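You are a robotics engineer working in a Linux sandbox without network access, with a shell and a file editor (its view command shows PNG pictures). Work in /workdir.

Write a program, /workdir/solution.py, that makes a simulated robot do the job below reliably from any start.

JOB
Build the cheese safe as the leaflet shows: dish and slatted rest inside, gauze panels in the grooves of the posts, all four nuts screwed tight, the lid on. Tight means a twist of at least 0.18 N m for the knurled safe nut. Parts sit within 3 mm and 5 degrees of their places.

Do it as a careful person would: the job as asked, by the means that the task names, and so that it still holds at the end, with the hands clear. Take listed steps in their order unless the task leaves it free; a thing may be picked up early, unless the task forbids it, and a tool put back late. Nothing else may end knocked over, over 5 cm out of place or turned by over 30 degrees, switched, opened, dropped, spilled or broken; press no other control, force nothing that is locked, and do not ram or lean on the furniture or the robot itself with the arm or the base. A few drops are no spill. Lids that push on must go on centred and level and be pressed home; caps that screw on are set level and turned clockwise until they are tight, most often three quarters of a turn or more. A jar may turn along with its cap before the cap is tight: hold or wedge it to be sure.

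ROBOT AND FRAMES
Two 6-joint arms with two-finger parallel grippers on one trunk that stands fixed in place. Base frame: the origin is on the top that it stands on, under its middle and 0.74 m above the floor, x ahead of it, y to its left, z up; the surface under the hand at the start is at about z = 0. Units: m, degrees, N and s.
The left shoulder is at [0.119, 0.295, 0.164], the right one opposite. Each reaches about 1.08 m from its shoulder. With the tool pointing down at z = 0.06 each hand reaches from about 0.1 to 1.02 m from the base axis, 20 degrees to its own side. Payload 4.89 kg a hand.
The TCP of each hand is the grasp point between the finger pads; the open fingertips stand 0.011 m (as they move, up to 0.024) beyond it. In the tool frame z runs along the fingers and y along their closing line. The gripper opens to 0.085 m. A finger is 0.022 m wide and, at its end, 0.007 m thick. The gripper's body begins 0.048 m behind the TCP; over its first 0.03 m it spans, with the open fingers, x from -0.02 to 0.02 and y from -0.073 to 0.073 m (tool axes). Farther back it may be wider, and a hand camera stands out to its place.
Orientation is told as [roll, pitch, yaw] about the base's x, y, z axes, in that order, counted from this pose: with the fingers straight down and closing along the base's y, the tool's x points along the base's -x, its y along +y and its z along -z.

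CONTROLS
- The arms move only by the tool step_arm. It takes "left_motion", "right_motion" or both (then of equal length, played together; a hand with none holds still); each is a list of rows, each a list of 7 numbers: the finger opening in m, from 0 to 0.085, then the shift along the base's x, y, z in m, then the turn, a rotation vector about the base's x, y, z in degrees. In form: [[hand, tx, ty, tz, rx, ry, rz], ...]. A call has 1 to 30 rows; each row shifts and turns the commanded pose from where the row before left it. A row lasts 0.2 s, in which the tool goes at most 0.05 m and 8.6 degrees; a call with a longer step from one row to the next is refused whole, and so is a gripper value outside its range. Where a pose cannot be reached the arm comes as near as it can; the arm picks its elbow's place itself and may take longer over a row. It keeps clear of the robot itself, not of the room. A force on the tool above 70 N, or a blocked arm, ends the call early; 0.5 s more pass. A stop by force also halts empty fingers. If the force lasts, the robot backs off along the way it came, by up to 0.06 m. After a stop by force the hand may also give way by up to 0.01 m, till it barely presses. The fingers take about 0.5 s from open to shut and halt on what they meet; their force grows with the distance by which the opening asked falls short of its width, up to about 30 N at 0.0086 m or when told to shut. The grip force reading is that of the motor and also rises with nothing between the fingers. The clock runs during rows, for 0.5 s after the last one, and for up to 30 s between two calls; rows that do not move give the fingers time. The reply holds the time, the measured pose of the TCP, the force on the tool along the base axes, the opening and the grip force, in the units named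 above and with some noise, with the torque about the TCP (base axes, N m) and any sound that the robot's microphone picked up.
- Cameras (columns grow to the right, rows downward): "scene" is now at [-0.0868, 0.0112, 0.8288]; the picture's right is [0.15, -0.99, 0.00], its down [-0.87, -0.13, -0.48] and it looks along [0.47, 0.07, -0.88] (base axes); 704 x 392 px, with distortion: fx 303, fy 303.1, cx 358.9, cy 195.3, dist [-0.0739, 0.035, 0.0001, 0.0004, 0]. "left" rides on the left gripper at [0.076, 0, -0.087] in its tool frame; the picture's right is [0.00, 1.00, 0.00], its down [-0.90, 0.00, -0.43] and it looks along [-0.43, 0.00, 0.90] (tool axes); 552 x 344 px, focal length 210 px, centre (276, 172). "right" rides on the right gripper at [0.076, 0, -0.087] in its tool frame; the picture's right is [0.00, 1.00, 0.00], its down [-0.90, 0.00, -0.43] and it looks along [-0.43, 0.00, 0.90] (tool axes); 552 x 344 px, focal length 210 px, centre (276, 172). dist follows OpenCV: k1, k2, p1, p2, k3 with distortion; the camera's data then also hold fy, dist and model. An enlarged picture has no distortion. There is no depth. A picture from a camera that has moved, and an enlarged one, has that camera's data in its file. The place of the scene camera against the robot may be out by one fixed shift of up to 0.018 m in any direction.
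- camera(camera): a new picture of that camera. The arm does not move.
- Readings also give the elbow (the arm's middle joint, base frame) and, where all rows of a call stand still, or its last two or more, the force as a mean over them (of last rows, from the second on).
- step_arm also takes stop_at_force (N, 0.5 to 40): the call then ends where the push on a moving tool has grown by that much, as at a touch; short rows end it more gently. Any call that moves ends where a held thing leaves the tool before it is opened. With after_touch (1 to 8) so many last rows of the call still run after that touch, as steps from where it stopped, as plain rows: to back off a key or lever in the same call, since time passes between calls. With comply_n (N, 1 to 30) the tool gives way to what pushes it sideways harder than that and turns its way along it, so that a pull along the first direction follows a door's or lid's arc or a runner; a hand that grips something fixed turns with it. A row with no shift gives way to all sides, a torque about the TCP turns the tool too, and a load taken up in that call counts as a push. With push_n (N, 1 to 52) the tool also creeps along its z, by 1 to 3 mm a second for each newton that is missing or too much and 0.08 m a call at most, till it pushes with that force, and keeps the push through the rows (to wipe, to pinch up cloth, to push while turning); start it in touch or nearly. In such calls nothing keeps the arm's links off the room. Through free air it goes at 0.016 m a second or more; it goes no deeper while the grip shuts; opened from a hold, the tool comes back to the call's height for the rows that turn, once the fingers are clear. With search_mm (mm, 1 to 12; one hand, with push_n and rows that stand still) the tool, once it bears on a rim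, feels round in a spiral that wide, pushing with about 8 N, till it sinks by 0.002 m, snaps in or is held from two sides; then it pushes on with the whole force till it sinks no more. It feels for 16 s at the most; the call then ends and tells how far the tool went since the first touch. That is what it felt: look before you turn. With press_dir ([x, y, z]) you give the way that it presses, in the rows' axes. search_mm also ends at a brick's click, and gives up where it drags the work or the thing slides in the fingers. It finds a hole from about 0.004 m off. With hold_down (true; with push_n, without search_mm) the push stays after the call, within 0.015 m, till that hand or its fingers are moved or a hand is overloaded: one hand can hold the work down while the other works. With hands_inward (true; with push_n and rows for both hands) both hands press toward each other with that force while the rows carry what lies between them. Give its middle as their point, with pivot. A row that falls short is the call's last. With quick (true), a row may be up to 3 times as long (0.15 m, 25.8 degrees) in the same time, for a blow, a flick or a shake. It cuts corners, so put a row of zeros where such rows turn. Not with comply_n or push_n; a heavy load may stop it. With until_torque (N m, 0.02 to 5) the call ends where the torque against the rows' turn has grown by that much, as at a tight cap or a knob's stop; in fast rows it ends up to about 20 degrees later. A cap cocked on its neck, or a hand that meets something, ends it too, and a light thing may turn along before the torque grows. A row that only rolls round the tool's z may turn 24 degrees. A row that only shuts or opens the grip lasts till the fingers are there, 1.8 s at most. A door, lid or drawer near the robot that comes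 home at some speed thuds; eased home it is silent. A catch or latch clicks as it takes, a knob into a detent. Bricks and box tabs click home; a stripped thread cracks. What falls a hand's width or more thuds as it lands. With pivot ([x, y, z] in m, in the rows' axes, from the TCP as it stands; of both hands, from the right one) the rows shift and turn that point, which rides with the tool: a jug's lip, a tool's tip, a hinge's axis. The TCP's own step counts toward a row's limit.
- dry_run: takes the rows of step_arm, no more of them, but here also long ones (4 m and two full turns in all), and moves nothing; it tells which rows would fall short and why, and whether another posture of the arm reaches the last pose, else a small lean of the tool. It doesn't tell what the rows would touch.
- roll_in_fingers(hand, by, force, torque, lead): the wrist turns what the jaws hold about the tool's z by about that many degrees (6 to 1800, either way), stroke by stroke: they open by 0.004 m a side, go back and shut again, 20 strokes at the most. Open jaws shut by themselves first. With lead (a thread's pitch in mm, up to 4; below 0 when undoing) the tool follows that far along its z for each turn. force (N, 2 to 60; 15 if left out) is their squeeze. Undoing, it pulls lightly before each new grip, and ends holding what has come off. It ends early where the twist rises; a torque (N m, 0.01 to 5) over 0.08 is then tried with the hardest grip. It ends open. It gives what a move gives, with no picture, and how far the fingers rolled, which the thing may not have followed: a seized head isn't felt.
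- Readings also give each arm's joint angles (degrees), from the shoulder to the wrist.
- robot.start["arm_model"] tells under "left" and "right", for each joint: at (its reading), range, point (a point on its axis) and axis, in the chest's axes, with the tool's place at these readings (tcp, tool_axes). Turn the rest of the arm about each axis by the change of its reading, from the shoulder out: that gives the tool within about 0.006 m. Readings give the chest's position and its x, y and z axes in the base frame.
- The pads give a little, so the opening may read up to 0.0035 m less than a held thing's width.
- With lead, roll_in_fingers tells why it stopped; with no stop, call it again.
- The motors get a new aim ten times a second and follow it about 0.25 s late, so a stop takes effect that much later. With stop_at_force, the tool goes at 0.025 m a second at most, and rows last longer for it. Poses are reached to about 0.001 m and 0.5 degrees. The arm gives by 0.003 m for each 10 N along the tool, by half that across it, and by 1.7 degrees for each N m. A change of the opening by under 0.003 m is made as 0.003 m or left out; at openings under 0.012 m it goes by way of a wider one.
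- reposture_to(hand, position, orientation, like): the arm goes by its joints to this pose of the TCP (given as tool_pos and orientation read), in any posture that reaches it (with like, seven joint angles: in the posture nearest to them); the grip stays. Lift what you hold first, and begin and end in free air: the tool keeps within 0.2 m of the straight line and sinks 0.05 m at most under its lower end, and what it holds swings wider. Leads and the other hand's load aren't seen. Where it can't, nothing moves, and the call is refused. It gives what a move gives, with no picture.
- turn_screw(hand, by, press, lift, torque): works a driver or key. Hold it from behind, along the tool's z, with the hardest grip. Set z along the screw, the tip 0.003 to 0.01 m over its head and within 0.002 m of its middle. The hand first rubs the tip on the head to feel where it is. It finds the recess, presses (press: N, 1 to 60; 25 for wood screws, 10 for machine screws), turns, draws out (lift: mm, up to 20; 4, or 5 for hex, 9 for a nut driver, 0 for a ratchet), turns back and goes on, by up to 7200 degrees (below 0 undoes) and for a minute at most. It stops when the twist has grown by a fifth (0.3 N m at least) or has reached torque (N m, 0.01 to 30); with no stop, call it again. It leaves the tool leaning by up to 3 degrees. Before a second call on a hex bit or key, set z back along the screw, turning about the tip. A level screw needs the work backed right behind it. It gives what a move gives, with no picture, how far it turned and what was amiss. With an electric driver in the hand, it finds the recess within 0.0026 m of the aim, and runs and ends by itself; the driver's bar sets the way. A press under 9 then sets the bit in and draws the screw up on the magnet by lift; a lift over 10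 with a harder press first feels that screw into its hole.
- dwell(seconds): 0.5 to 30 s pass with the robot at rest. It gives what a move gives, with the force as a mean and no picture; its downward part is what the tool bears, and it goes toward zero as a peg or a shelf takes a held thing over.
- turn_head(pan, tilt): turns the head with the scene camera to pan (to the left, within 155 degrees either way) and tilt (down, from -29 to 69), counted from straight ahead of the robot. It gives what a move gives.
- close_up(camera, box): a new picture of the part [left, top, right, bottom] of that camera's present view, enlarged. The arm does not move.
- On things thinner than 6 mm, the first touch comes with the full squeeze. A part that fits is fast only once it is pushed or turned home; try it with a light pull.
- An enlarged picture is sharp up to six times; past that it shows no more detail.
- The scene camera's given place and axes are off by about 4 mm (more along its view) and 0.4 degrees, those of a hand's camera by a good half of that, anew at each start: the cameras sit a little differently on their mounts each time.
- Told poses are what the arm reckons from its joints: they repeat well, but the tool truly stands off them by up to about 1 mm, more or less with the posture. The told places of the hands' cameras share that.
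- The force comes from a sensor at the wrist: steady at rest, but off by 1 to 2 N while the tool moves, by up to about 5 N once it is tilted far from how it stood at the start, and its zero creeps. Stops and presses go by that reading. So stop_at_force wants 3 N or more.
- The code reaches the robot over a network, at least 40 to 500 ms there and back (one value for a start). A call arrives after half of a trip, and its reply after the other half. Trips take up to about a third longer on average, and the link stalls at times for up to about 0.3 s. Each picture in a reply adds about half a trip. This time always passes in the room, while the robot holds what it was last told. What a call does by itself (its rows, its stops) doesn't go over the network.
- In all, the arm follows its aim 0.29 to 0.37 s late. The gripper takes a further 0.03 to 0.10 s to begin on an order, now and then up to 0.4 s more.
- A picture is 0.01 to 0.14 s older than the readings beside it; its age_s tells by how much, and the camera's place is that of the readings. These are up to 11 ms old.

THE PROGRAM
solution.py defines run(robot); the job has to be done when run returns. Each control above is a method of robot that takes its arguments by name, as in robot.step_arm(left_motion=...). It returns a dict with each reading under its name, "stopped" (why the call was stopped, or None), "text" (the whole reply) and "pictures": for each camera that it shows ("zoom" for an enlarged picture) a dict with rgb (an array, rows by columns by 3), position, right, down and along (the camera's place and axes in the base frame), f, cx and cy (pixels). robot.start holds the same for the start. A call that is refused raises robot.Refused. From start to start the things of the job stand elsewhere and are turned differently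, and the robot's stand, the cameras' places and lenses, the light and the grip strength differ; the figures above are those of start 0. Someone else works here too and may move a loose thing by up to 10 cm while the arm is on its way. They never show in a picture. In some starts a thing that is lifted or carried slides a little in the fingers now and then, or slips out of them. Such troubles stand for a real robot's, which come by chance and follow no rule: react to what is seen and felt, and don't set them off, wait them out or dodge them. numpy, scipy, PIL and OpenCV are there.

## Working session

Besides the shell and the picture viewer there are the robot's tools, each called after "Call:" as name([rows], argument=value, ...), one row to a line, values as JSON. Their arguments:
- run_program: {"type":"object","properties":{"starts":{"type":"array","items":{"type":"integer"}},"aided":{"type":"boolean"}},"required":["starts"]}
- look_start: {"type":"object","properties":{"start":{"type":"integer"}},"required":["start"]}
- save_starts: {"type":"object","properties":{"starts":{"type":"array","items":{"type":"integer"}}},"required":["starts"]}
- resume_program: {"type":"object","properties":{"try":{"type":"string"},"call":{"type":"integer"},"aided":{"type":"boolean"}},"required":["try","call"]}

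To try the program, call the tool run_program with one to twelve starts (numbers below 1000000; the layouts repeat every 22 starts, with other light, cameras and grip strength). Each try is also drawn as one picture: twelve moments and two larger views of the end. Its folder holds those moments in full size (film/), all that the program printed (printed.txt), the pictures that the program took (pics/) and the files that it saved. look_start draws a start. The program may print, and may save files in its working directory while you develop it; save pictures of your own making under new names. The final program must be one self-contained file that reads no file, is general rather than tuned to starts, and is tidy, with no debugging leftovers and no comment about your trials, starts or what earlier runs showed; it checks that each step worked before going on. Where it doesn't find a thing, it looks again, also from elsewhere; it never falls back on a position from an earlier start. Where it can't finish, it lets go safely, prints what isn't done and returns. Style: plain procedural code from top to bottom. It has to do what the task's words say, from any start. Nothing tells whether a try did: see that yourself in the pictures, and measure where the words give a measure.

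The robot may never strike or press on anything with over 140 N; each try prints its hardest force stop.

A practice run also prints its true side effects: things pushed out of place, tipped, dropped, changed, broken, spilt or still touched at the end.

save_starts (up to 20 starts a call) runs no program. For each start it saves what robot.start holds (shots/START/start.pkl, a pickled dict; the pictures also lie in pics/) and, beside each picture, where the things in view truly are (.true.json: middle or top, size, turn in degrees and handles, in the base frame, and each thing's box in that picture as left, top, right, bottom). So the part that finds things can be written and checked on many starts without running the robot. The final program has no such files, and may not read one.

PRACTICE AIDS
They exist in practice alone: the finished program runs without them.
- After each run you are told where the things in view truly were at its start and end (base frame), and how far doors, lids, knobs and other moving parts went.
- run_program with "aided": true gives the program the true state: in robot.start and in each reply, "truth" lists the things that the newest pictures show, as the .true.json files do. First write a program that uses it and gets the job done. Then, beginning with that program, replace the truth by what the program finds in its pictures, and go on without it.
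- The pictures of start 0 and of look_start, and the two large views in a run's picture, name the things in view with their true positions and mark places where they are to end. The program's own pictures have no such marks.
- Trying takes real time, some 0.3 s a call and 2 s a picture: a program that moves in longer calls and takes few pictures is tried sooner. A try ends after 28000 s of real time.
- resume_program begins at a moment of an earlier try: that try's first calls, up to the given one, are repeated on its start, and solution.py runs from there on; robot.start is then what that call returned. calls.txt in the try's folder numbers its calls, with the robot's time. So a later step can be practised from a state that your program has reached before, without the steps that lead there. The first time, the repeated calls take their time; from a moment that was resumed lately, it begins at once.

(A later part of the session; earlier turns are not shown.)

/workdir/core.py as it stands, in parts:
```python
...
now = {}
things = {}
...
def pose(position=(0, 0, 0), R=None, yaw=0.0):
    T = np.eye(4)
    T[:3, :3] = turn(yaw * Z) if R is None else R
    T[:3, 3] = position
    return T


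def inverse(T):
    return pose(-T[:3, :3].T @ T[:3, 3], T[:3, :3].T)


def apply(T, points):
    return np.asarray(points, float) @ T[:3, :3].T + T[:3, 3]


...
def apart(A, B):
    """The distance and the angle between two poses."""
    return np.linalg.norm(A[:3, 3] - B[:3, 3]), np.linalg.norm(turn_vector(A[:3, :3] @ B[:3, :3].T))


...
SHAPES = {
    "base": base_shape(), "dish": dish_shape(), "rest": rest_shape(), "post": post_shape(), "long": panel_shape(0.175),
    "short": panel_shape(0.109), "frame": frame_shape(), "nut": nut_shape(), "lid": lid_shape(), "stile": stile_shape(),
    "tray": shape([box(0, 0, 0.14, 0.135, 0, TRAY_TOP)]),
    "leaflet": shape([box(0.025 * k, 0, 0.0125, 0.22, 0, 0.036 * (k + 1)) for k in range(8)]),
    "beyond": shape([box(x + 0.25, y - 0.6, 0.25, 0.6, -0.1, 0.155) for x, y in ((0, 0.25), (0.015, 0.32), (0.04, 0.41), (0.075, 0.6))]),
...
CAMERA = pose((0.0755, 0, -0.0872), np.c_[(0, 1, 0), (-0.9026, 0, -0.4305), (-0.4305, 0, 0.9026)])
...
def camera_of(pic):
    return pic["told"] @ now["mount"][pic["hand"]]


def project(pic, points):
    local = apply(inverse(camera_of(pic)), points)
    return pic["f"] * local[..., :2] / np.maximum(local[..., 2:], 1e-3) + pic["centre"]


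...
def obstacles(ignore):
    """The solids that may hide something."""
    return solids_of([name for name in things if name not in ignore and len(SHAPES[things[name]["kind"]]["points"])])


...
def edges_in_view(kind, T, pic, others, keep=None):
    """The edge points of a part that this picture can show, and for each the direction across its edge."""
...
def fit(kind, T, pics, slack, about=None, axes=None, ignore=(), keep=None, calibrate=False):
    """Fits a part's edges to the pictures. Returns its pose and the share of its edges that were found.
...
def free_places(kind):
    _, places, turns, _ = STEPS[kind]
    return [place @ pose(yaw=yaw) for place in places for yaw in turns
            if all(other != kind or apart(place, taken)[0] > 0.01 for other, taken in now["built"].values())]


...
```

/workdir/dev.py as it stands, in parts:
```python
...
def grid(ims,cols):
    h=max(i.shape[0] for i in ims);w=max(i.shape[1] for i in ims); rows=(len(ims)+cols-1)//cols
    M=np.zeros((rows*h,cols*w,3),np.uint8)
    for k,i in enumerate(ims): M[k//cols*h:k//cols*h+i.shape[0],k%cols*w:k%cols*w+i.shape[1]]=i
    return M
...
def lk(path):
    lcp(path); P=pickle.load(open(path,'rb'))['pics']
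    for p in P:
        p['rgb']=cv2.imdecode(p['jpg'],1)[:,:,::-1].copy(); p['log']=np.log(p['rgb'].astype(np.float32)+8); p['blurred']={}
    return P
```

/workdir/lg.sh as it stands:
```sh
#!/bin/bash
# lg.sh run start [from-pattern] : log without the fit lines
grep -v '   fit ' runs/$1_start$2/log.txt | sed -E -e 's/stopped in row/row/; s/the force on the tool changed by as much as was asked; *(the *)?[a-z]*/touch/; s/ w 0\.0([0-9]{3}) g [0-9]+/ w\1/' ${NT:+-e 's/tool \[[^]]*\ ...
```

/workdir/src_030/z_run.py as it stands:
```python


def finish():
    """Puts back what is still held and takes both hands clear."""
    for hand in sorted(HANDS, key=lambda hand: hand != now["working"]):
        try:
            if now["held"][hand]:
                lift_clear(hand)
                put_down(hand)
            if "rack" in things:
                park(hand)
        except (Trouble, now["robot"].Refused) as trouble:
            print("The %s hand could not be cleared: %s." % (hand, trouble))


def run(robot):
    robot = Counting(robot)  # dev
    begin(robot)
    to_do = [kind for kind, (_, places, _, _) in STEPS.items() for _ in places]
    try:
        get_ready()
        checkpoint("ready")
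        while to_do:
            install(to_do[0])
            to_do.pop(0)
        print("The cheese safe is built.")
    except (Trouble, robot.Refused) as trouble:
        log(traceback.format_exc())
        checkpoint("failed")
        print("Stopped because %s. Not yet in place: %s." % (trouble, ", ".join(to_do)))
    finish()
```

```bash
cd /workdir && for s in 235 177 238 239 179 222; do echo "== $s"; ./lg.sh 035 $s | awk '/corner \[/{c=$0} /STOP/{st=$0} /first corner|swung False|in grooves False/{if(!f)f=$0} /RESULT/{ if(f){print substr(c,8); print substr(st,8,40), substr(f,8,60), substr(f,index(f," F ")); print substr($0,8)} else {print substr(c,8), "OK", substr($0,index($0,"bias"))}; f=""}'; done | cut -c1-190
```

```text
== 235
corner [-0.1  0.1 -0. ] 0.97 post [-0.1  0.1  0. ] 0.82 end -1.0 OK bias [0. 0. 0.]
corner [-1.7 -0.3 -0.1] 0.92 post [0.2 0.  0. ] 0.85 end -1.0 OK bias [2.03 1.01 0.41]
corner [-2.7 -0.  -0.1] 0.91 post [0.3 0.  0. ] 0.88 end -1.0
STOP row 26 (left hand): touch [473.6 -4 swung False [-2.2 0.1 108.1 | -0.0 -0.5 -0.0] tool [473.6 -4  F [-0.5, -1.0, 1.4] T [0.01, -0.07, 0.01] w059
RESULT long False misses 0 bias [-0.49 -1.21 -0.39]
corner [ 2.  -0.   0.1] 0.19 post [0.2 0.1 0. ] 0.68 end -1.0
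STOP row 27 (left hand): touch [474.6 -4 swung False [-3.3 1.1 107.4 | 0.2 0.2 -0.0] tool [474.6 -41.  F [-0.1, 0.0, 0.8] T [0.14, 0.0, 0.02] w059
RESULT long False misses 1 bias [-0.49 -1.21 -0.39]
corner [-2.4 -0.  -0.1] 0.89 post [0.3 0.1 0. ] 0.74 end -1.0
STOP row 27 (left hand): touch [475.6 -4 swung False [-1.5 -0.2 106.2 | -0.2 -0.3 -0.3] tool [475.6 -  F [-0.7, 0.6, 1.2] T [-0.01, -0.09, 0.03] w059
RESULT long False misses 2 bias [-0.49 -1.21 -0.39]
corner [-3.   0.  -0.1] 0.80 post [0.2 0.  0. ] 0.73 end -1.0
STOP row 27 (left hand): touch [476.0 -4 swung False [0.1 1.5 105.5 | 0.5 -0.8 0.2] tool [476.0 -42.9  F [-0.5, -0.3, 0.9] T [0.05, -0.07, 0.02] w059
RESULT long False misses 3 bias [-0.49 -1.21 -0.39]
corner [-2.4  0.  -0.1] 0.89 post [0.3 0.1 0. ] 0.75 end -1.0
STOP row 22 (left hand): touch [475.5 -4 swung False [-1.5 -1.2 107.2 | -0.4 -1.2 -1.5] tool [475.5 -  F [-0.3, -0.4, 2.6] T [-0.05, 0.03, -0.01] w059
RESULT long False misses 4 bias [-0.49 -1.21 -0.39]
== 177
corner [ 0.5 -0.2  0. ] 0.97 post [0.5 0.3 0. ] 0.65 end -1.0 OK bias [0. 0. 0.]
corner [-0.6 -0.6 -0. ] 0.96 post [0.2 0.  0. ] 0.64 end -1.0 OK bias [ 1.11 -0.06 -0.68]
corner [1.8 0.7 0.1] 0.95 post [-0.5  0.1  0. ] 0.69 end -1.0 OK bias [-2.02 -0.8   0.04]
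corner [2.1 0.9 0.1] 0.95 post [-0.6 -0.3  0. ] 0.72 end -1.0 OK bias [-2.02 -1.62 -0.46]
corner [-1.3  1.1 -0.1] 0.94 post [-0.1 -0.2  0. ] 0.56 end -1.0 OK bias [ 1.76 -1.34  0.36]
corner [-0.1  1.2 -0. ] 0.64 post [ 0.1 -0.1  0. ] 0.67 end -1.0
STOP row 24 (left hand): touch [400.0 -4 swung False [-3.2 -0.2 109.8 | 0.2 -0.6 -0.4] tool [400.0 -4  F [-1.0, 1.2, 3.6] T [-0.05, -0.07, 0.02] w059
RESULT short False misses 0 bias [ 2.18 -1.43 -0.34]
corner [-0.2  0.8 -0. ] 0.59 post [-0.2  0.   0. ] 0.61 end -1.0
STOP row 26 (left hand): touch [397.0 -4 swung False [-3.6 -0.4 109.3 | -0.2 -0.3 0.5] tool [397.0 -4  F [0.5, 0.5, 0.6] T [-0.01, -0.13, -0.01] w059
RESULT short False misses 1 bias [ 2.18 -1.43 -0.34]
== 238
corner [-0.4  0.3 -0. ] 0.96 post [-0.1  0.1  0. ] 0.69 end -1.0 OK bias [0. 0. 0.]
corner [-1.  -0.1 -0.1] 0.82 post [ 0.3 -0.3  0. ] 0.75 end -1.0 OK bias [ 2.17  0.08 -0.16]
corner [-1.1  0.7 -0.1] 0.96 post [-0.1 -0.   0. ] 0.77 end -1.0
STOP row 22 (left hand): touch [405.4 19 swung False [-0.8 -0.4 109.7 | -0.2 -1.5 -0.3] tool [405.4 1  F [-0.5, 0.6, 2.6] T [0.0, -0.17, 0.03] w060
RESULT short False misses 0 bias [ 0.92 -1.1  -0.54]
corner [-1.4  0.6 -0.1] 0.95 post [-0. -0.  0.] 0.60 end -1.0
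STOP row 15 (left hand): touch [403.9 20 swung False [-1.0 1.0 110.4 | 0.2 -2.3 0.2] tool [403.9 200.  F [-0.7, 0.3, 0.3] T [-0.04, -0.1, 0.01] w060
RESULT short False misses 1 bias [ 0.92 -1.1  -0.54]
corner [-1.3  0.4 -0.1] 0.94 post [-0.1 -0.2  0. ] 0.61 end -1.0 OK bias [ 0.92 -1.1  -0.54]
corner [-1.7  1.1 -0.1] 0.92 post [-0.2 -0.   0. ] 0.68 end -1.0 OK bias [ 1.33 -0.7   0.48]
corner [ 1.2 -0.7  0.1] 0.95 post [ 0.1 -0.2  0. ] 0.71 end -1.0 OK bias [-2.09  0.82  0.15]
== 239
corner [ 0. -0.  0.] 0.97 post [ 0.2 -0.2  0. ] 0.95 end -1.0 OK bias [0. 0. 0.]
corner [ 0.5 -0.   0. ] 0.97 post [-0.   0.4  0. ] 0.84 end -1.0 OK bias [-0.92  0.55  0.27]
corner [-0.7  0.  -0. ] 0.88 post [ 0.2 -0.   0. ] 0.88 end -1.0 OK bias [ 0.69  0.82 -0.32]
corner [-0.6  0.  -0. ] 0.62 post [-0.1  0.   0. ] 0.74 end -1.0
STOP row 27 (left hand): touch [473.4 -4 first corner False [3.2 0.1 112.5 | 0.0 -2.5 0.1] tool [473.  F [0.9, -1.3, -0.3] T [0.09, 0.12, -0.05] w060
RESULT long False misses 0 bias [ 0.63 -1.57  0.29]
corner [-0.7  0.  -0. ] 0.67 post [-0.1  0.2  0. ] 0.81 end -1.0 OK bias [ 0.63 -1.57  0.29]
corner [-1.2  0.  -0. ] 0.83 post [-0.1  0.1  0. ] 0.58 end -1.0
STOP row 26 (left hand): touch [472.2 -3 swung False [-3.8 0.2 108.8 | 0.2 -0.0 -0.3] tool [472.2 -37  F [0.3, -0.3, -0.8] T [-0.14, 0.03, -0.04] w060
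RESULT long False misses 0 bias [ 2.23  0.3  -0.18]
corner [-1.9  0.  -0.1] 0.64 post [ 0.5 -0.3  0. ] 0.88 end -1.0 OK bias [ 2.23  0.3  -0.18]
== 179
corner [-0.3  0.  -0. ] 0.94 post [-0.1 -0.   0. ] 0.89 end -1.0 OK bias [0. 0. 0.]
corner [-1.2  0.  -0. ] 0.29 post [0.4 0.2 0. ] 0.74 end -1.0
STOP row 27 (left hand): touch [347.9 59 first corner False [2.3 0.7 111.1 | 0.1 -2.6 0.2] tool [347.  F [0.5, -0.5, 2.0] T [0.11, 0.01, -0.02] w059
RESULT long False misses 0 bias [ 2.4  -0.93 -0.25]
corner [-0.2  0.2 -0. ] 0.73 post [0.3 0.2 0. ] 0.72 end -1.0 OK bias [ 2.4  -0.93 -0.25]
corner [-1.2  0.  -0. ] 0.93 post [ 0.8 -0.2  0. ] 0.67 end -1.0 OK bias [ 2.28 -1.43 -0.04]
corner [-0.3 -0.  -0. ] 0.95 post [0.2 0.1 0. ] 0.66 end -1.0 OK bias [-0.12  0.22 -0.27]
corner [-0.5  0.  -0. ] 0.95 post [ 0.4 -0.2  0. ] 0.75 end -1.0 OK bias [ 0.04 -1.7  -0.41]
corner [0. 0. 0.] 0.00 post [ 0.1 -0.   0. ] 0.84 end -1.0 OK bias [-1.87 -0.6   0.2 ]
== 222
corner [0. 0. 0.] 0.97 post [0.1 0.3 0. ] 0.93 end -1.0 OK bias [0. 0. 0.]
corner [0.5 0.  0. ] 0.85 post [0.3 0.4 0. ] 0.92 end -1.0 OK bias [-0.06  0.83 -0.38]
corner [ 1.6 -0.   0.1] 0.87 post [0.2 0.1 0. ] 0.87 end -1.0 OK bias [-1.28  1.13  0.24]
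corner [0.4 0.  0. ] 0.85 post [0.4 0.1 0. ] 0.80 end -1.0 OK bias [-0.5   0.53 -0.43]
corner [-1.9 -0.  -0.1] 0.97 post [ 0.2 -0.1  0. ] 0.71 end -1.0 OK bias [ 1.75 -0.75 -0.  ]
corner [-2.5 -0.  -0.1] 0.75 post [-0.1  0.3  0. ] 0.74 end -1.0 OK bias [ 2.48  0.97 -0.38]
corner [-1.6  0.  -0.1] 0.67 post [0.2 0.2 0. ] 0.77 end -1.0
STOP row 24 (left hand): touch [469.8 15 first corner False [3.0 -0.2 112.5 | 0.7 -2.7 0.3] tool [469  F [1.9, -3.3, 3.8] T [0.09, 0.06, -0.1] w060
RESULT long False misses 0 bias [ 1.64  1.47 -0.15]
```

```bash
cd /workdir && for d in runs/035_*; do echo "== $d"; grep -E "DROPPED|LOCATED|LOST|STUCK|GAVE|FAKE|SLIP|plan (short|long)" $d/log.txt | awk '/DROPPED|SLIP/{f=1} f' | cut -c1-130 | awk '{k=$2 $3 $4; if(k!=p)print; p=k}' | head -14; done
```

```text
== runs/035_start177
 510.4 DROPPED short 3 [411.9 158.4 163.1 | 0.3 -0.4 1.8]
 537.0 LOCATED short 3 [0.424 0.178 0.02 ] tilt 79 TRUE [([0.424, 0.179, 0.02], -154.0, 78)]
 590.5 STUCK short 3 [398.5 225.1 10.6 | -79.1 -7.2 -153.6]
 613.7 GAVE UP short no hand can take the short 3
 615.6 plan short 2 cost 0.28 [0.0 0.0 116.4 | 0.0 0.0 0.0]
 634.2 DROPPED short 2 [302.4 318.9 166.5 | 1.3 0.5 90.7]
 660.9 LOCATED short 2 [0.248 0.319 0.022] tilt 86 TRUE [([0.248, 0.32, 0.022], -90.0, 91)]
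 678.5 STUCK short 2 [193.5 319.3 18.4 | -85.8 -0.4 -90.1]
 701.8 GAVE UP short no hand can take the short 2
== runs/035_start179
 549.8 DROPPED short 3 [349.4 459.1 97.2 | 0.3 -0.3 90.2]
 582.2 LOCATED short 3 [0.412 0.46  0.021] tilt 85 TRUE [([0.412, 0.459, 0.021], -90.0, 95)]
 637.3 STUCK short 3 [466.2 458.8 16.4 | -84.7 5.7 89.7]
 663.4 GAVE UP short no hand can take the short 3
 665.6 plan short 2 cost 0.27 [0.0 0.0 116.4 | 0.0 0.0 0.0]
 687.4 DROPPED short 2 [404.4 186.9 141.9 | 0.3 0.0 18.6]
 715.1 LOCATED short 2 [0.409 0.18  0.021] tilt 76 TRUE [([0.409, 0.18, 0.021], -156.0, 75)]
 733.0 STUCK short 2 [386.4 227.7 7.9 | 75.7 5.3 23.9]
 759.1 GAVE UP short no hand can take the short 2
== runs/035_start186
== runs/035_start222
 503.1 DROPPED short 3 [309.8 557.0 88.7 | -0.1 -0.3 89.8]
 532.7 LOCATED short 3 [0.266 0.557 0.055] tilt 49 TRUE [([0.266, 0.557, 0.054], -90.0, 49)]
 596.6 STUCK short 3 [307.1 556.3 18.5 | 48.7 -0.3 -90.1]
 620.9 plan short 3 cost 6.33 [-62.8 0.0 70.5 | 0.0 52.0 180.0]
 659.6 LOCATED short 3 [0.289 0.588 0.023] tilt 89 TRUE [([0.288, 0.589, 0.023], -89.0, 90)]
 675.1 STUCK short 3 [343.4 588.7 21.9 | 88.6 -6.4 -89.3]
 675.1 GAVE UP short no hand can take the short 3
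 677.1 plan short 2 cost 0.17 [0.0 0.0 116.4 | 0.0 0.0 0.0]
 697.0 DROPPED short 2 [305.8 421.9 134.6 | -2.0 0.1 90.5]
 725.8 LOCATED short 2 [0.249 0.421 0.023] tilt 89 TRUE [([0.248, 0.421, 0.022], -89.0, 91)]
 741.7 STUCK short 2 [194.1 420.3 21.8 | -89.3 0.5 -89.6]
 766.1 GAVE UP short no hand can take the short 2
== runs/035_start233
 249.6 SLIP short 2 tool [402.8 277.9 279.0 | 0.7 -0.2 12.6] F [0.8, -0.2, 0.7] T [0.02, 0.13, -0.01] w 0.0000 g 23 stopped in row
 257.0 plan short 3 cost 0.10 [0.0 0.0 116.4 | 0.0 0.0 0.0]
 274.4 DROPPED short 3 [308.7 554.4 109.9 | -0.6 -0.0 89.7]
 299.9 LOCATED short 3 [0.266 0.554 0.055] tilt 50 TRUE [([0.266, 0.554, 0.054], -90.0, 49)]
 360.4 STUCK short 3 [307.9 553.8 18.5 | 49.8 0.1 -90.2]
 389.5 plan short 3 cost 4.93 [-63.6 0.0 82.6 | 180.0 -55.0 180.0]
 421.5 LOCATED short 3 [0.266 0.554 0.054] tilt 49 TRUE [([0.266, 0.554, 0.054], -90.0, 49)]
 439.3 plan short 3 cost 4.57 [61.6 -0.0 84.0 | 180.0 -55.0 -0.0]
 471.2 LOCATED short 3 [0.266 0.554 0.054] tilt 49 TRUE [([0.266, 0.554, 0.054], -90.0, 49)]
 490.1 plan short 3 cost 4.58 [-61.6 0.0 84.0 | 180.0 -55.0 180.0]
 522.0 LOCATED short 3 [0.266 0.554 0.054] tilt 50 TRUE [([0.266, 0.554, 0.054], -90.0, 49)]
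 539.4 plan short 3 cost 4.92 [-63.6 0.0 82.6 | 180.0 -55.0 180.0]
 570.4 LOCATED short 3 [0.266 0.554 0.054] tilt 50 TRUE [([0.266, 0.554, 0.054], -90.0, 49)]
 588.0 plan short 3 cost 4.57 [61.6 -0.0 84.0 | 180.0 -55.0 -0.0]
== runs/035_start234
 513.3 DROPPED short 3 [301.5 554.8 117.4 | 1.6 -0.5 89.9]
 571.8 LOCATED short 3 [0.341 0.554 0.057] tilt 46 TRUE [([0.342, 0.554, 0.057], -90.0, 45)]
 584.1 plan short 3 cost 3.37 [47.5 0.0 113.8 | 0.0 15.0 0.0]
 643.3 LOCATED short 3 [0.24  0.05  0.054] tilt 90 TRUE [([0.24, 0.05, 0.055], 135.0, 0)]
 643.3 plan short 3 cost 1.76 [-9.0 0.0 117.9 | 0.0 -28.0 0.0]
 677.4 FAKE DONE short
 677.4 plan long 1 cost 0.94 [-4.5 0.0 117.8 | 0.0 -15.0 0.0]
 698.6 DROPPED long 1 [429.8 485.2 131.8 | 2.7 -0.4 89.8]
 724.4 LOCATED long 1 [0.48  0.487 0.041] tilt 71 TRUE [([0.479, 0.487, 0.041], -86.0, 70)]
 772.3 STUCK long 1 [428.2 483.5 23.9 | -71.0 -1.3 -86.3]
 796.5 GAVE UP long no hand can take the long 1
== runs/035_start235
 526.8 DROPPED short 3 [359.4 359.5 54.1 | 0.4 -0.0 90.2]
 555.1 LOCATED short 3 [0.355 0.355 0.062] tilt 0 TRUE [([0.356, 0.355, 0.063], -90.0, 0)]
 555.1 plan short 3 cost 0.27 [0.0 0.0 116.4 | 0.0 0.0 180.0]
 582.3 FAKE DONE short
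 582.3 plan short 2 cost 0.28 [0.0 0.0 116.4 | 0.0 0.0 180.0]
 603.4 DROPPED short 2 [345.9 221.7 92.4 | 0.1 0.1 90.1]
 631.6 LOCATED short 2 [0.285 0.222 0.021] tilt 90 TRUE [([0.285, 0.221, 0.021], -90.0, 90)]
 686.9 STUCK short 2 [229.9 221.8 20.4 | -89.5 -0.4 -89.9]
 712.0 GAVE UP short no hand can take the short 2
== runs/035_start236
 477.3 DROPPED short 3 [366.7 402.5 66.4 | -2.1 0.3 90.0]
 502.6 LOCATED short 3 [0.343 0.404 0.023] tilt 88 TRUE [([0.342, 0.404, 0.023], -90.0, 92)]
 548.4 STUCK short 3 [287.6 403.9 20.5 | -86.8 0.1 -90.3]
 568.2 GAVE UP short no hand can take the short 3
 569.9 plan short 2 cost 0.29 [0.0 0.0 116.4 | 0.0 0.0 180.0]
 588.3 DROPPED short 2 [353.6 265.1 146.8 | 1.3 -0.1 89.8]
 611.1 LOCATED short 2 [0.355 0.266 0.063] tilt 0 TRUE [([0.355, 0.266, 0.063], -90.0, 0)]
 611.1 plan short 2 cost 0.29 [0.0 0.0 116.4 | 0.0 0.0 0.0]
 639.0 FAKE DONE short
== runs/035_start238
 571.5 DROPPED short 3 [355.1 506.2 148.9 | -0.0 0.1 90.0]
 606.6 LOCATED short 3 [0.355 0.506 0.062] tilt 0 TRUE [([0.355, 0.506, 0.063], -90.0, 0)]
 606.6 plan short 3 cost 0.16 [0.0 0.0 116.4 | 0.0 0.0 180.0]
 635.6 FAKE DONE short
 635.6 plan short 2 cost 0.23 [0.0 0.0 116.4 | 0.0 0.0 0.0]
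 681.2 LOCATED short 2 [0.35  0.368 0.062] tilt 7 TRUE [([0.349, 0.368, 0.063], -90.0, 7)]
 681.2 plan short 2 cost 0.35 [0.0 0.0 116.4 | 0.0 0.0 180.0]
 705.9 DROPPED short 2 [406.2 207.5 203.0 | 0.4 0.1 -175.6]
 747.3 LOCATED short 2 [0.365 0.322 0.021] tilt 86 TRUE [([0.365, 0.322, 0.021], 115.0, 86)]
 802.5 STUCK short 2 [315.5 300.2 16.8 | -85.6 15.3 -64.7]
 829.2 GAVE UP short no hand can take the short 2
== runs/035_start239
 524.1 DROPPED short 3 [303.5 349.9 83.7 | -0.4 -0.0 89.8]
 554.1 LOCATED short 3 [0.304 0.352 0.061] tilt 0 TRUE [([0.305, 0.353, 0.063], -90.0, 0)]
 554.1 plan short 3 cost 0.27 [0.0 0.0 116.4 | 0.0 0.0 180.0]
 575.8 SLIP short 3 tool [305.1 352.1 155.7 | 2.3 -0.2 89.7] F [-0.3, -0.2, -0.4] T [0.02, -0.05, -0.02] w 0.0000 g 30 stopped in 
 604.1 LOCATED short 3 [0.303 0.35  0.061] tilt 0 TRUE [([0.303, 0.35, 0.063], -90.0, 0)]
 604.1 plan short 3 cost 0.27 [0.0 0.0 116.4 | 0.0 0.0 0.0]
 635.0 FAKE DONE short
 635.0 plan short 2 cost 0.28 [0.0 0.0 116.4 | 0.0 0.0 180.0]
 655.6 DROPPED short 2 [308.9 213.4 162.1 | -0.4 -0.2 90.0]
 685.0 LOCATED short 2 [0.25  0.213 0.022] tilt 89 TRUE [([0.25, 0.213, 0.022], -90.0, 91)]
 704.2 STUCK short 2 [195.7 213.2 21.4 | -88.9 0.7 -90.2]
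 729.3 GAVE UP short no hand can take the short 2
== runs/035_start240
 564.5 DROPPED short 3 [302.2 452.5 146.9 | -0.3 0.3 89.8]
 593.0 LOCATED short 3 [0.298 0.452 0.062] tilt 6 TRUE [([0.299, 0.452, 0.063], -90.0, 7)]
 593.0 plan short 3 cost 0.81 [-4.5 0.0 117.8 | 0.0 -15.0 0.0]
 630.4 FAKE DONE short
 630.4 plan long 1 cost 0.93 [-4.5 0.0 117.8 | 0.0 -15.0 0.0]
 653.1 DROPPED long 1 [450.6 385.1 147.7 | -1.4 -0.1 90.0]
 681.5 LOCATED long 1 [0.501 0.385 0.035] tilt 63 TRUE [([0.501, 0.385, 0.035], -92.0, 63)]
 739.8 STUCK long 1 [452.2 387.3 10.5 | -63.4 0.5 -92.2]
 772.2 GAVE UP long no hand can take the long 1
== runs/035_start241
 464.4 DROPPED short 3 [260.4 400.5 117.6 | 0.6 0.1 90.3]
 489.1 LOCATED short 3 [0.223 0.403 0.061] tilt 38 TRUE [([0.224, 0.403, 0.061], -90.0, 37)]
 549.1 STUCK short 3 [256.7 402.7 17.7 | 37.7 -0.2 -89.9]
 576.8 plan short 3 cost 4.35 [61.6 -0.0 84.0 | 180.0 -55.0 -0.0]
 615.0 LOCATED short 3 [0.226 0.416 0.06 ] tilt 36 TRUE [([0.226, 0.417, 0.061], -90.0, 37)]
 630.8 plan short 3 cost 4.72 [-63.6 0.0 82.6 | 180.0 -55.0 180.0]
 704.9 LOCATED short 3 [0.178 0.103 0.053] tilt 90 TRUE [([0.178, 0.103, 0.054], -45.0, 90)]
 704.9 plan short 3 cost 1.90 [13.0 -0.0 116.4 | 0.0 -40.0 180.0]
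 741.1 FAKE DONE short
```

```bash
cd /workdir && NT=1 ./lg.sh 035 235 "long 0 lined\|held long" | grep -E "held|corner|RESULT|swung|in grooves" | head -36 | cut -c1-170; cat > t27.py <<'EOF'
import sys,glob
from dev import *
from core import *
ims=[]
for f in sys.argv[1:]:
    P=lk(f); hand='left'; held=now['held'][hand]; name=held['name']; kind=things[name]['kind']; panel=things[name]['pose']; safe=things['safe']['pose']
    place=min(free_places(kind),key=lambda p:np.dot(apart(safe@p,panel),(1,1e-3)))
    end=np.sign(apply(inverse(held["pose"]), CAMERA[:3, 3])[0]); corner=end*SHAPES[kind]['solids'][0,3]*X
    pic=P[0]; stile=panel@pose(corner,yaw=90-90*end)
    seen, share = fit("stile", stile, [pic], (0.0015, 0.001, 0.0002, 0.2, 0.01, 0.01), stile[:3, 3], stile[:3, :3], [name])
    print(f[5:],np.round(1e3*(seen-stile)[:3,3]@(safe@place)[:3,:3],1),'%.2f'%share,now['weak'])
    c=apply(panel,corner); uv=project(pic,c); r=int(0.018*pic['f']/np.linalg.norm(camera_of(pic)[:3,3]-c)); s=300/(2*r)
    M=np.float32([[s,0,150-s*uv[0]],[0,s,120-s*uv[1]]])
    im=cv2.warpAffine(pic['rgb'][:,:,::-1].copy(),M,(300,300),flags=cv2.INTER_CUBIC); im=np.uint8(255*(im/255.)**0.7)
    for T,col in ((stile,(255,255,0)),(seen,(0,0,255))):
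        Q,_=edges_in_view('stile',T,pic,obstacles([name]))
        for u in (project(pic,Q)-uv)*s+(150,120): cv2.circle(im,(int(round(u[0])),int(round(u[1]))),1,col,-1)
    cv2.putText(im,f[-28:-9],(3,12),0,.4,(255,255,255)); ims.append(im)
cv2.imwrite('v/a.png',grid(ims,5))
EOF
python3 t27.py $(ls runs/035_start235/k_*stuck* | head -5) $(ls runs/035_start177/k_*stuck* | sed -n '1p;5,7p')  $(ls runs/035_start179/k_*stuck* | sed -n '1,3p;7p') $(ls runs/035_start239/k_*stuck* | sed -n '4p;6p')
```

```text
 281.0 held long 1 [0.5 -0.2 -0.1 | -0.2 0.1 -0.3] 0.56 wide [0.4 -0.2 -1.1 | -0.3 -0.1 -0.3] 0.55 
 285.1 held long 1 [-0.3 -0.1 0.2 | 0.1 0.0 0.0] 0.59 wide [-0.4 -0.1 0.3 | 0.1 0.1 0.0] 0.57 
 289.6 corner [-0.1  0.1 -0. ] 0.97 post [-0.1  0.1  0. ] 0.82 end -1.0
 303.1 swung True [-0.1 -0.1 104.1 | -0.2 0.1 0.0] F [-0.1, -0.6, 0.2] T [0.1, 0.0, 0.0] w059
 305.8 in grooves True [0.1 -0.1 90.8 | -0.2 0.1 0.0] F [-0.7, -0.7, 0.8] T [0.12, -0.1, 0.02] w059
 305.8 RESULT long True misses 0 bias [0. 0. 0.]
 310.6 held long 1 [0.1 0.1 0.1 | 0.0 0.0 0.0] 0.59 wide [0.2 0.1 -0.5 | -0.1 -0.2 0.0] 0.53 
 314.7 held long 1 [0.2 0.0 -0.1 | -0.0 -0.0 0.1] 0.56 wide [0.0 -0.0 -1.0 | -0.2 -0.2 0.1] 0.59 
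 319.2 corner [-1.7 -0.3 -0.1] 0.92 post [0.2 0.  0. ] 0.85 end -1.0
 332.7 swung True [-0.1 -0.2 103.9 | -0.2 -0.0 -0.2] F [0.4, -0.8, 1.0] T [0.13, -0.01, 0.03] w059
 335.5 in grooves True [-0.6 0.2 91.9 | 0.1 0.4 0.2] F [-0.2, -0.8, 1.1] T [0.17, -0.02, 0.02] w059
 335.5 RESULT long True misses 0 bias [2.03 1.01 0.41]
 340.1 held long 1 [-0.3 -0.3 -0.1 | 0.1 -0.1 -0.1] 0.61 wide [-0.4 -0.3 -1.1 | -0.1 -0.4 -0.0] 0.54 
 344.2 held long 1 [0.1 0.1 0.2 | -0.0 0.0 0.0] 0.61 wide [0.3 0.1 0.5 | 0.0 0.0 0.0] 0.59 
 348.8 corner [-2.7 -0.  -0.1] 0.91 post [0.3 0.  0. ] 0.88 end -1.0
 361.9 swung False [-2.2 0.1 108.1 | -0.0 -0.5 -0.0] F [-0.5, -1.0, 1.4] T [0.01, -0.07, 0.01] w059
 361.9 in grooves False [-2.2 0.1 108.1 | -0.0 -0.5 -0.0] F [-0.5, -1.0, 1.4] T [0.01, -0.07, 0.01] w059
 361.9 RESULT long False misses 0 bias [-0.49 -1.21 -0.39]
 365.8 held long 1 [0.5 -0.1 0.3 | 0.7 -0.2 -0.1] 0.56 wide [0.1 -0.1 -1.7 | -0.0 -1.3 -0.0] 0.54 
 370.0 held long 1 [0.2 -0.3 0.4 | 0.1 -0.2 0.0] 0.54 wide [0.7 -0.3 1.1 | 0.1 -0.5 0.0] 0.50 
 374.6 corner [ 2.  -0.   0.1] 0.19 post [0.2 0.1 0. ] 0.68 end -1.0
 387.9 swung False [-3.3 1.1 107.4 | 0.2 0.2 -0.0] F [-0.1, 0.0, 0.8] T [0.14, 0.0, 0.02] w059
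 387.9 in grooves False [-3.3 1.1 107.4 | 0.2 0.2 -0.0] F [-0.1, 0.0, 0.8] T [0.14, 0.0, 0.02] w059
 387.9 RESULT long False misses 1 bias [-0.49 -1.21 -0.39]
 391.8 held long 1 [0.2 0.2 0.6 | -0.0 -0.1 0.0] 0.54 wide [0.5 0.2 1.1 | -0.1 -0.3 0.0] 0.48 
 396.0 held long 1 [0.4 -0.0 0.0 | -0.1 -0.2 0.0] 0.52 wide [1.4 -0.1 0.8 | -0.1 -0.7 0.1] 0.49 
 400.5 corner [-2.4 -0.  -0.1] 0.89 post [0.3 0.1 0. ] 0.74 end -1.0
 413.9 swung False [-1.5 -0.2 106.2 | -0.2 -0.3 -0.3] F [-0.7, 0.6, 1.2] T [-0.01, -0.09, 0.03] w059
 413.9 in grooves False [-1.5 -0.2 106.2 | -0.2 -0.3 -0.3] F [-0.7, 0.6, 1.2] T [-0.01, -0.09, 0.03] w059
 413.9 RESULT long False misses 2 bias [-0.49 -1.21 -0.39]
 418.1 held long 1 [-0.2 0.2 0.1 | -0.0 -0.4 0.1] 0.55 wide [0.1 0.2 -0.1 | -0.1 -0.9 0.0] 0.52 
 422.2 held long 1 [0.2 -0.2 -0.1 | 0.1 -0.3 0.0] 0.54 wide [0.4 -0.2 -0.4 | 0.0 -0.8 -0.0] 0.55 
 426.8 corner [-3.   0.  -0.1] 0.80 post [0.2 0.  0. ] 0.73 end -1.0
 440.4 swung False [0.1 1.5 105.5 | 0.5 -0.8 0.2] F [-0.5, -0.3, 0.9] T [0.05, -0.07, 0.02] w059
 440.4 in grooves False [0.1 1.5 105.5 | 0.5 -0.8 0.2] F [-0.5, -0.3, 0.9] T [0.05, -0.07, 0.02] w059
 440.4 RESULT long False misses 3 bias [-0.49 -1.21 -0.39]
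035_start235/k_003_stuck.pkl [-0.   0.1 -0. ] 0.91 0.92 0.90 16
035_start235/k_006_stuck.pkl [-1.7 -0.3 -0.1] 0.90 0.91 0.89 19
035_start235/k_009_stuck.pkl [-2.6 -0.  -0.1] 0.77 0.77 0.77 10
035_start235/k_012_stuck.pkl [1.9 1.3 0.1] 0.84 0.85 0.82 21
035_start235/k_015_stuck.pkl [-2.3 -0.  -0.1] 0.81 0.81 0.81 10
035_start177/k_003_stuck.pkl [ 0.5 -0.2  0. ] 0.97 0.98 0.96 81
035_start177/k_015_stuck.pkl [-1.2  1.1 -0.1] 0.92 0.96 0.88 78
035_start177/k_018_stuck.pkl [-0.1  1.2 -0. ] 0.65 0.73 0.58 96
035_start177/k_021_stuck.pkl [-0.2  0.8 -0. ] 0.58 0.71 0.48 91
035_start179/k_003_stuck.pkl [-0.3  0.  -0. ] 0.94 0.94 0.94 10
035_start179/k_006_stuck.pkl [-1.1  0.  -0. ] 0.31 0.31 0.31 10
035_start179/k_009_stuck.pkl [-0.1  0.2 -0. ] 0.74 0.76 0.72 24
035_start179/k_021_stuck.pkl [0. 0. 0.] 0.00 0.84 0.84 10
035_start239/k_012_stuck.pkl [-0.6  0.  -0. ] 0.59 0.59 0.59 10
035_start239/k_018_stuck.pkl [-1.3  0.  -0. ] 0.58 0.58 0.58 10awk: warning: escape sequence `\|' treated as plain `|'
```

View /workdir/v/a.png

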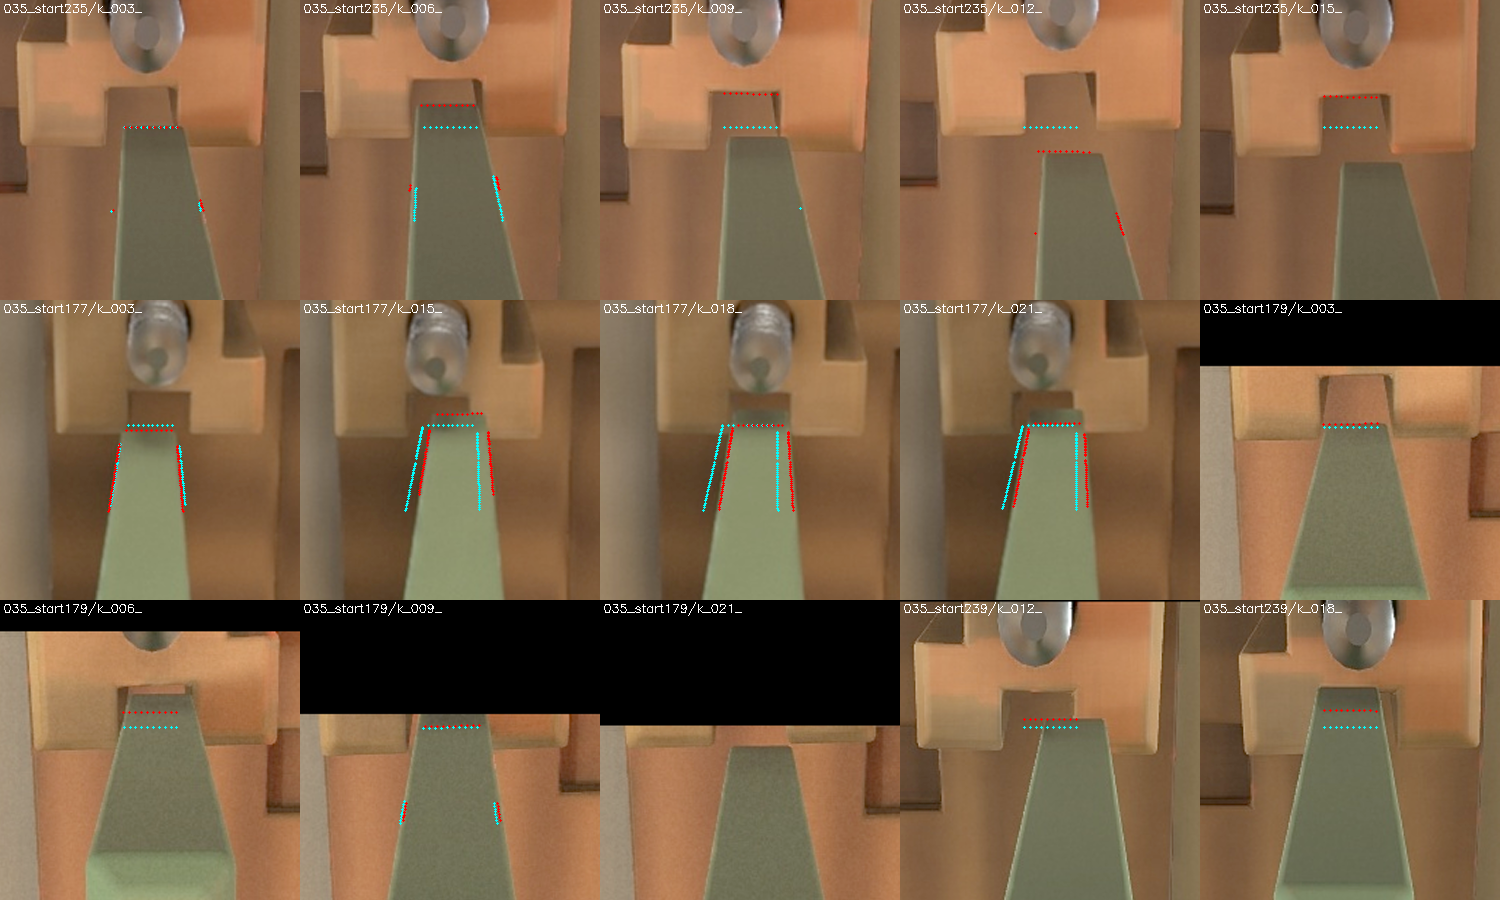

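```bash
cd /workdir && ls && wc -l src/* && cat build.sh
```

```text
__pycache__
build.sh
core.py
core0.py
dev.py
ed.py
exp
lg.sh
lib0.py
mont.py
nuts_tab.py
pics
reach_nuts.py
runs
shots
solution.py
src
src_018
src_022
src_026
src_030
start0
t1.py
t10.py
t11.py
t12.py
t13.py
t14.py
t15.py
t16.py
t17.py
t18.py
t19.py
t2.py
t20.py
t21.py
t22.py
t23.py
t24.py
t25.py
t26.py
t27.py
t28.py
t3.py
t4.py
t5.py
t6.py
t7.py
t8.py
t9.py
t_col.py
tab.py
v
why.py
  100 src/a_head.py
  182 src/b_shapes.py
  365 src/c_arm.py
  456 src/d_see.py
  270 src/e_find.py
  391 src/f_hand.py
  226 src/g_steps.py
   31 src/z_run.py
 2021 total
#!/bin/bash
# usage: build.sh [experiment file]; with CP=path/to/cp.pkl the state is embedded as BLOB. Without arguments: final file.
cat src/[a-y]_*.py > core0.py
cat core0.py exp/devlog.py | sed 's/^LOG = open("log.txt", "w")/import sys; LOG = sys.stdout/' > core.py
if [ -n "$1" ]; then
  cat core0.py exp/devlog.py "$@" > solution.py
  if [ -n "$CP" ]; then python3 -c "
import sys,base64,zlib
print('BLOB = %r' % base64.b64encode(zlib.compress(open('$CP','rb').read())))" >> solution.py; fi
else cat core0.py src/z_run.py | grep -v -E '^\s*(log|checkpoint)\(|# dev$' > solution.py; fi
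python3 -m py_compile solution.py
```

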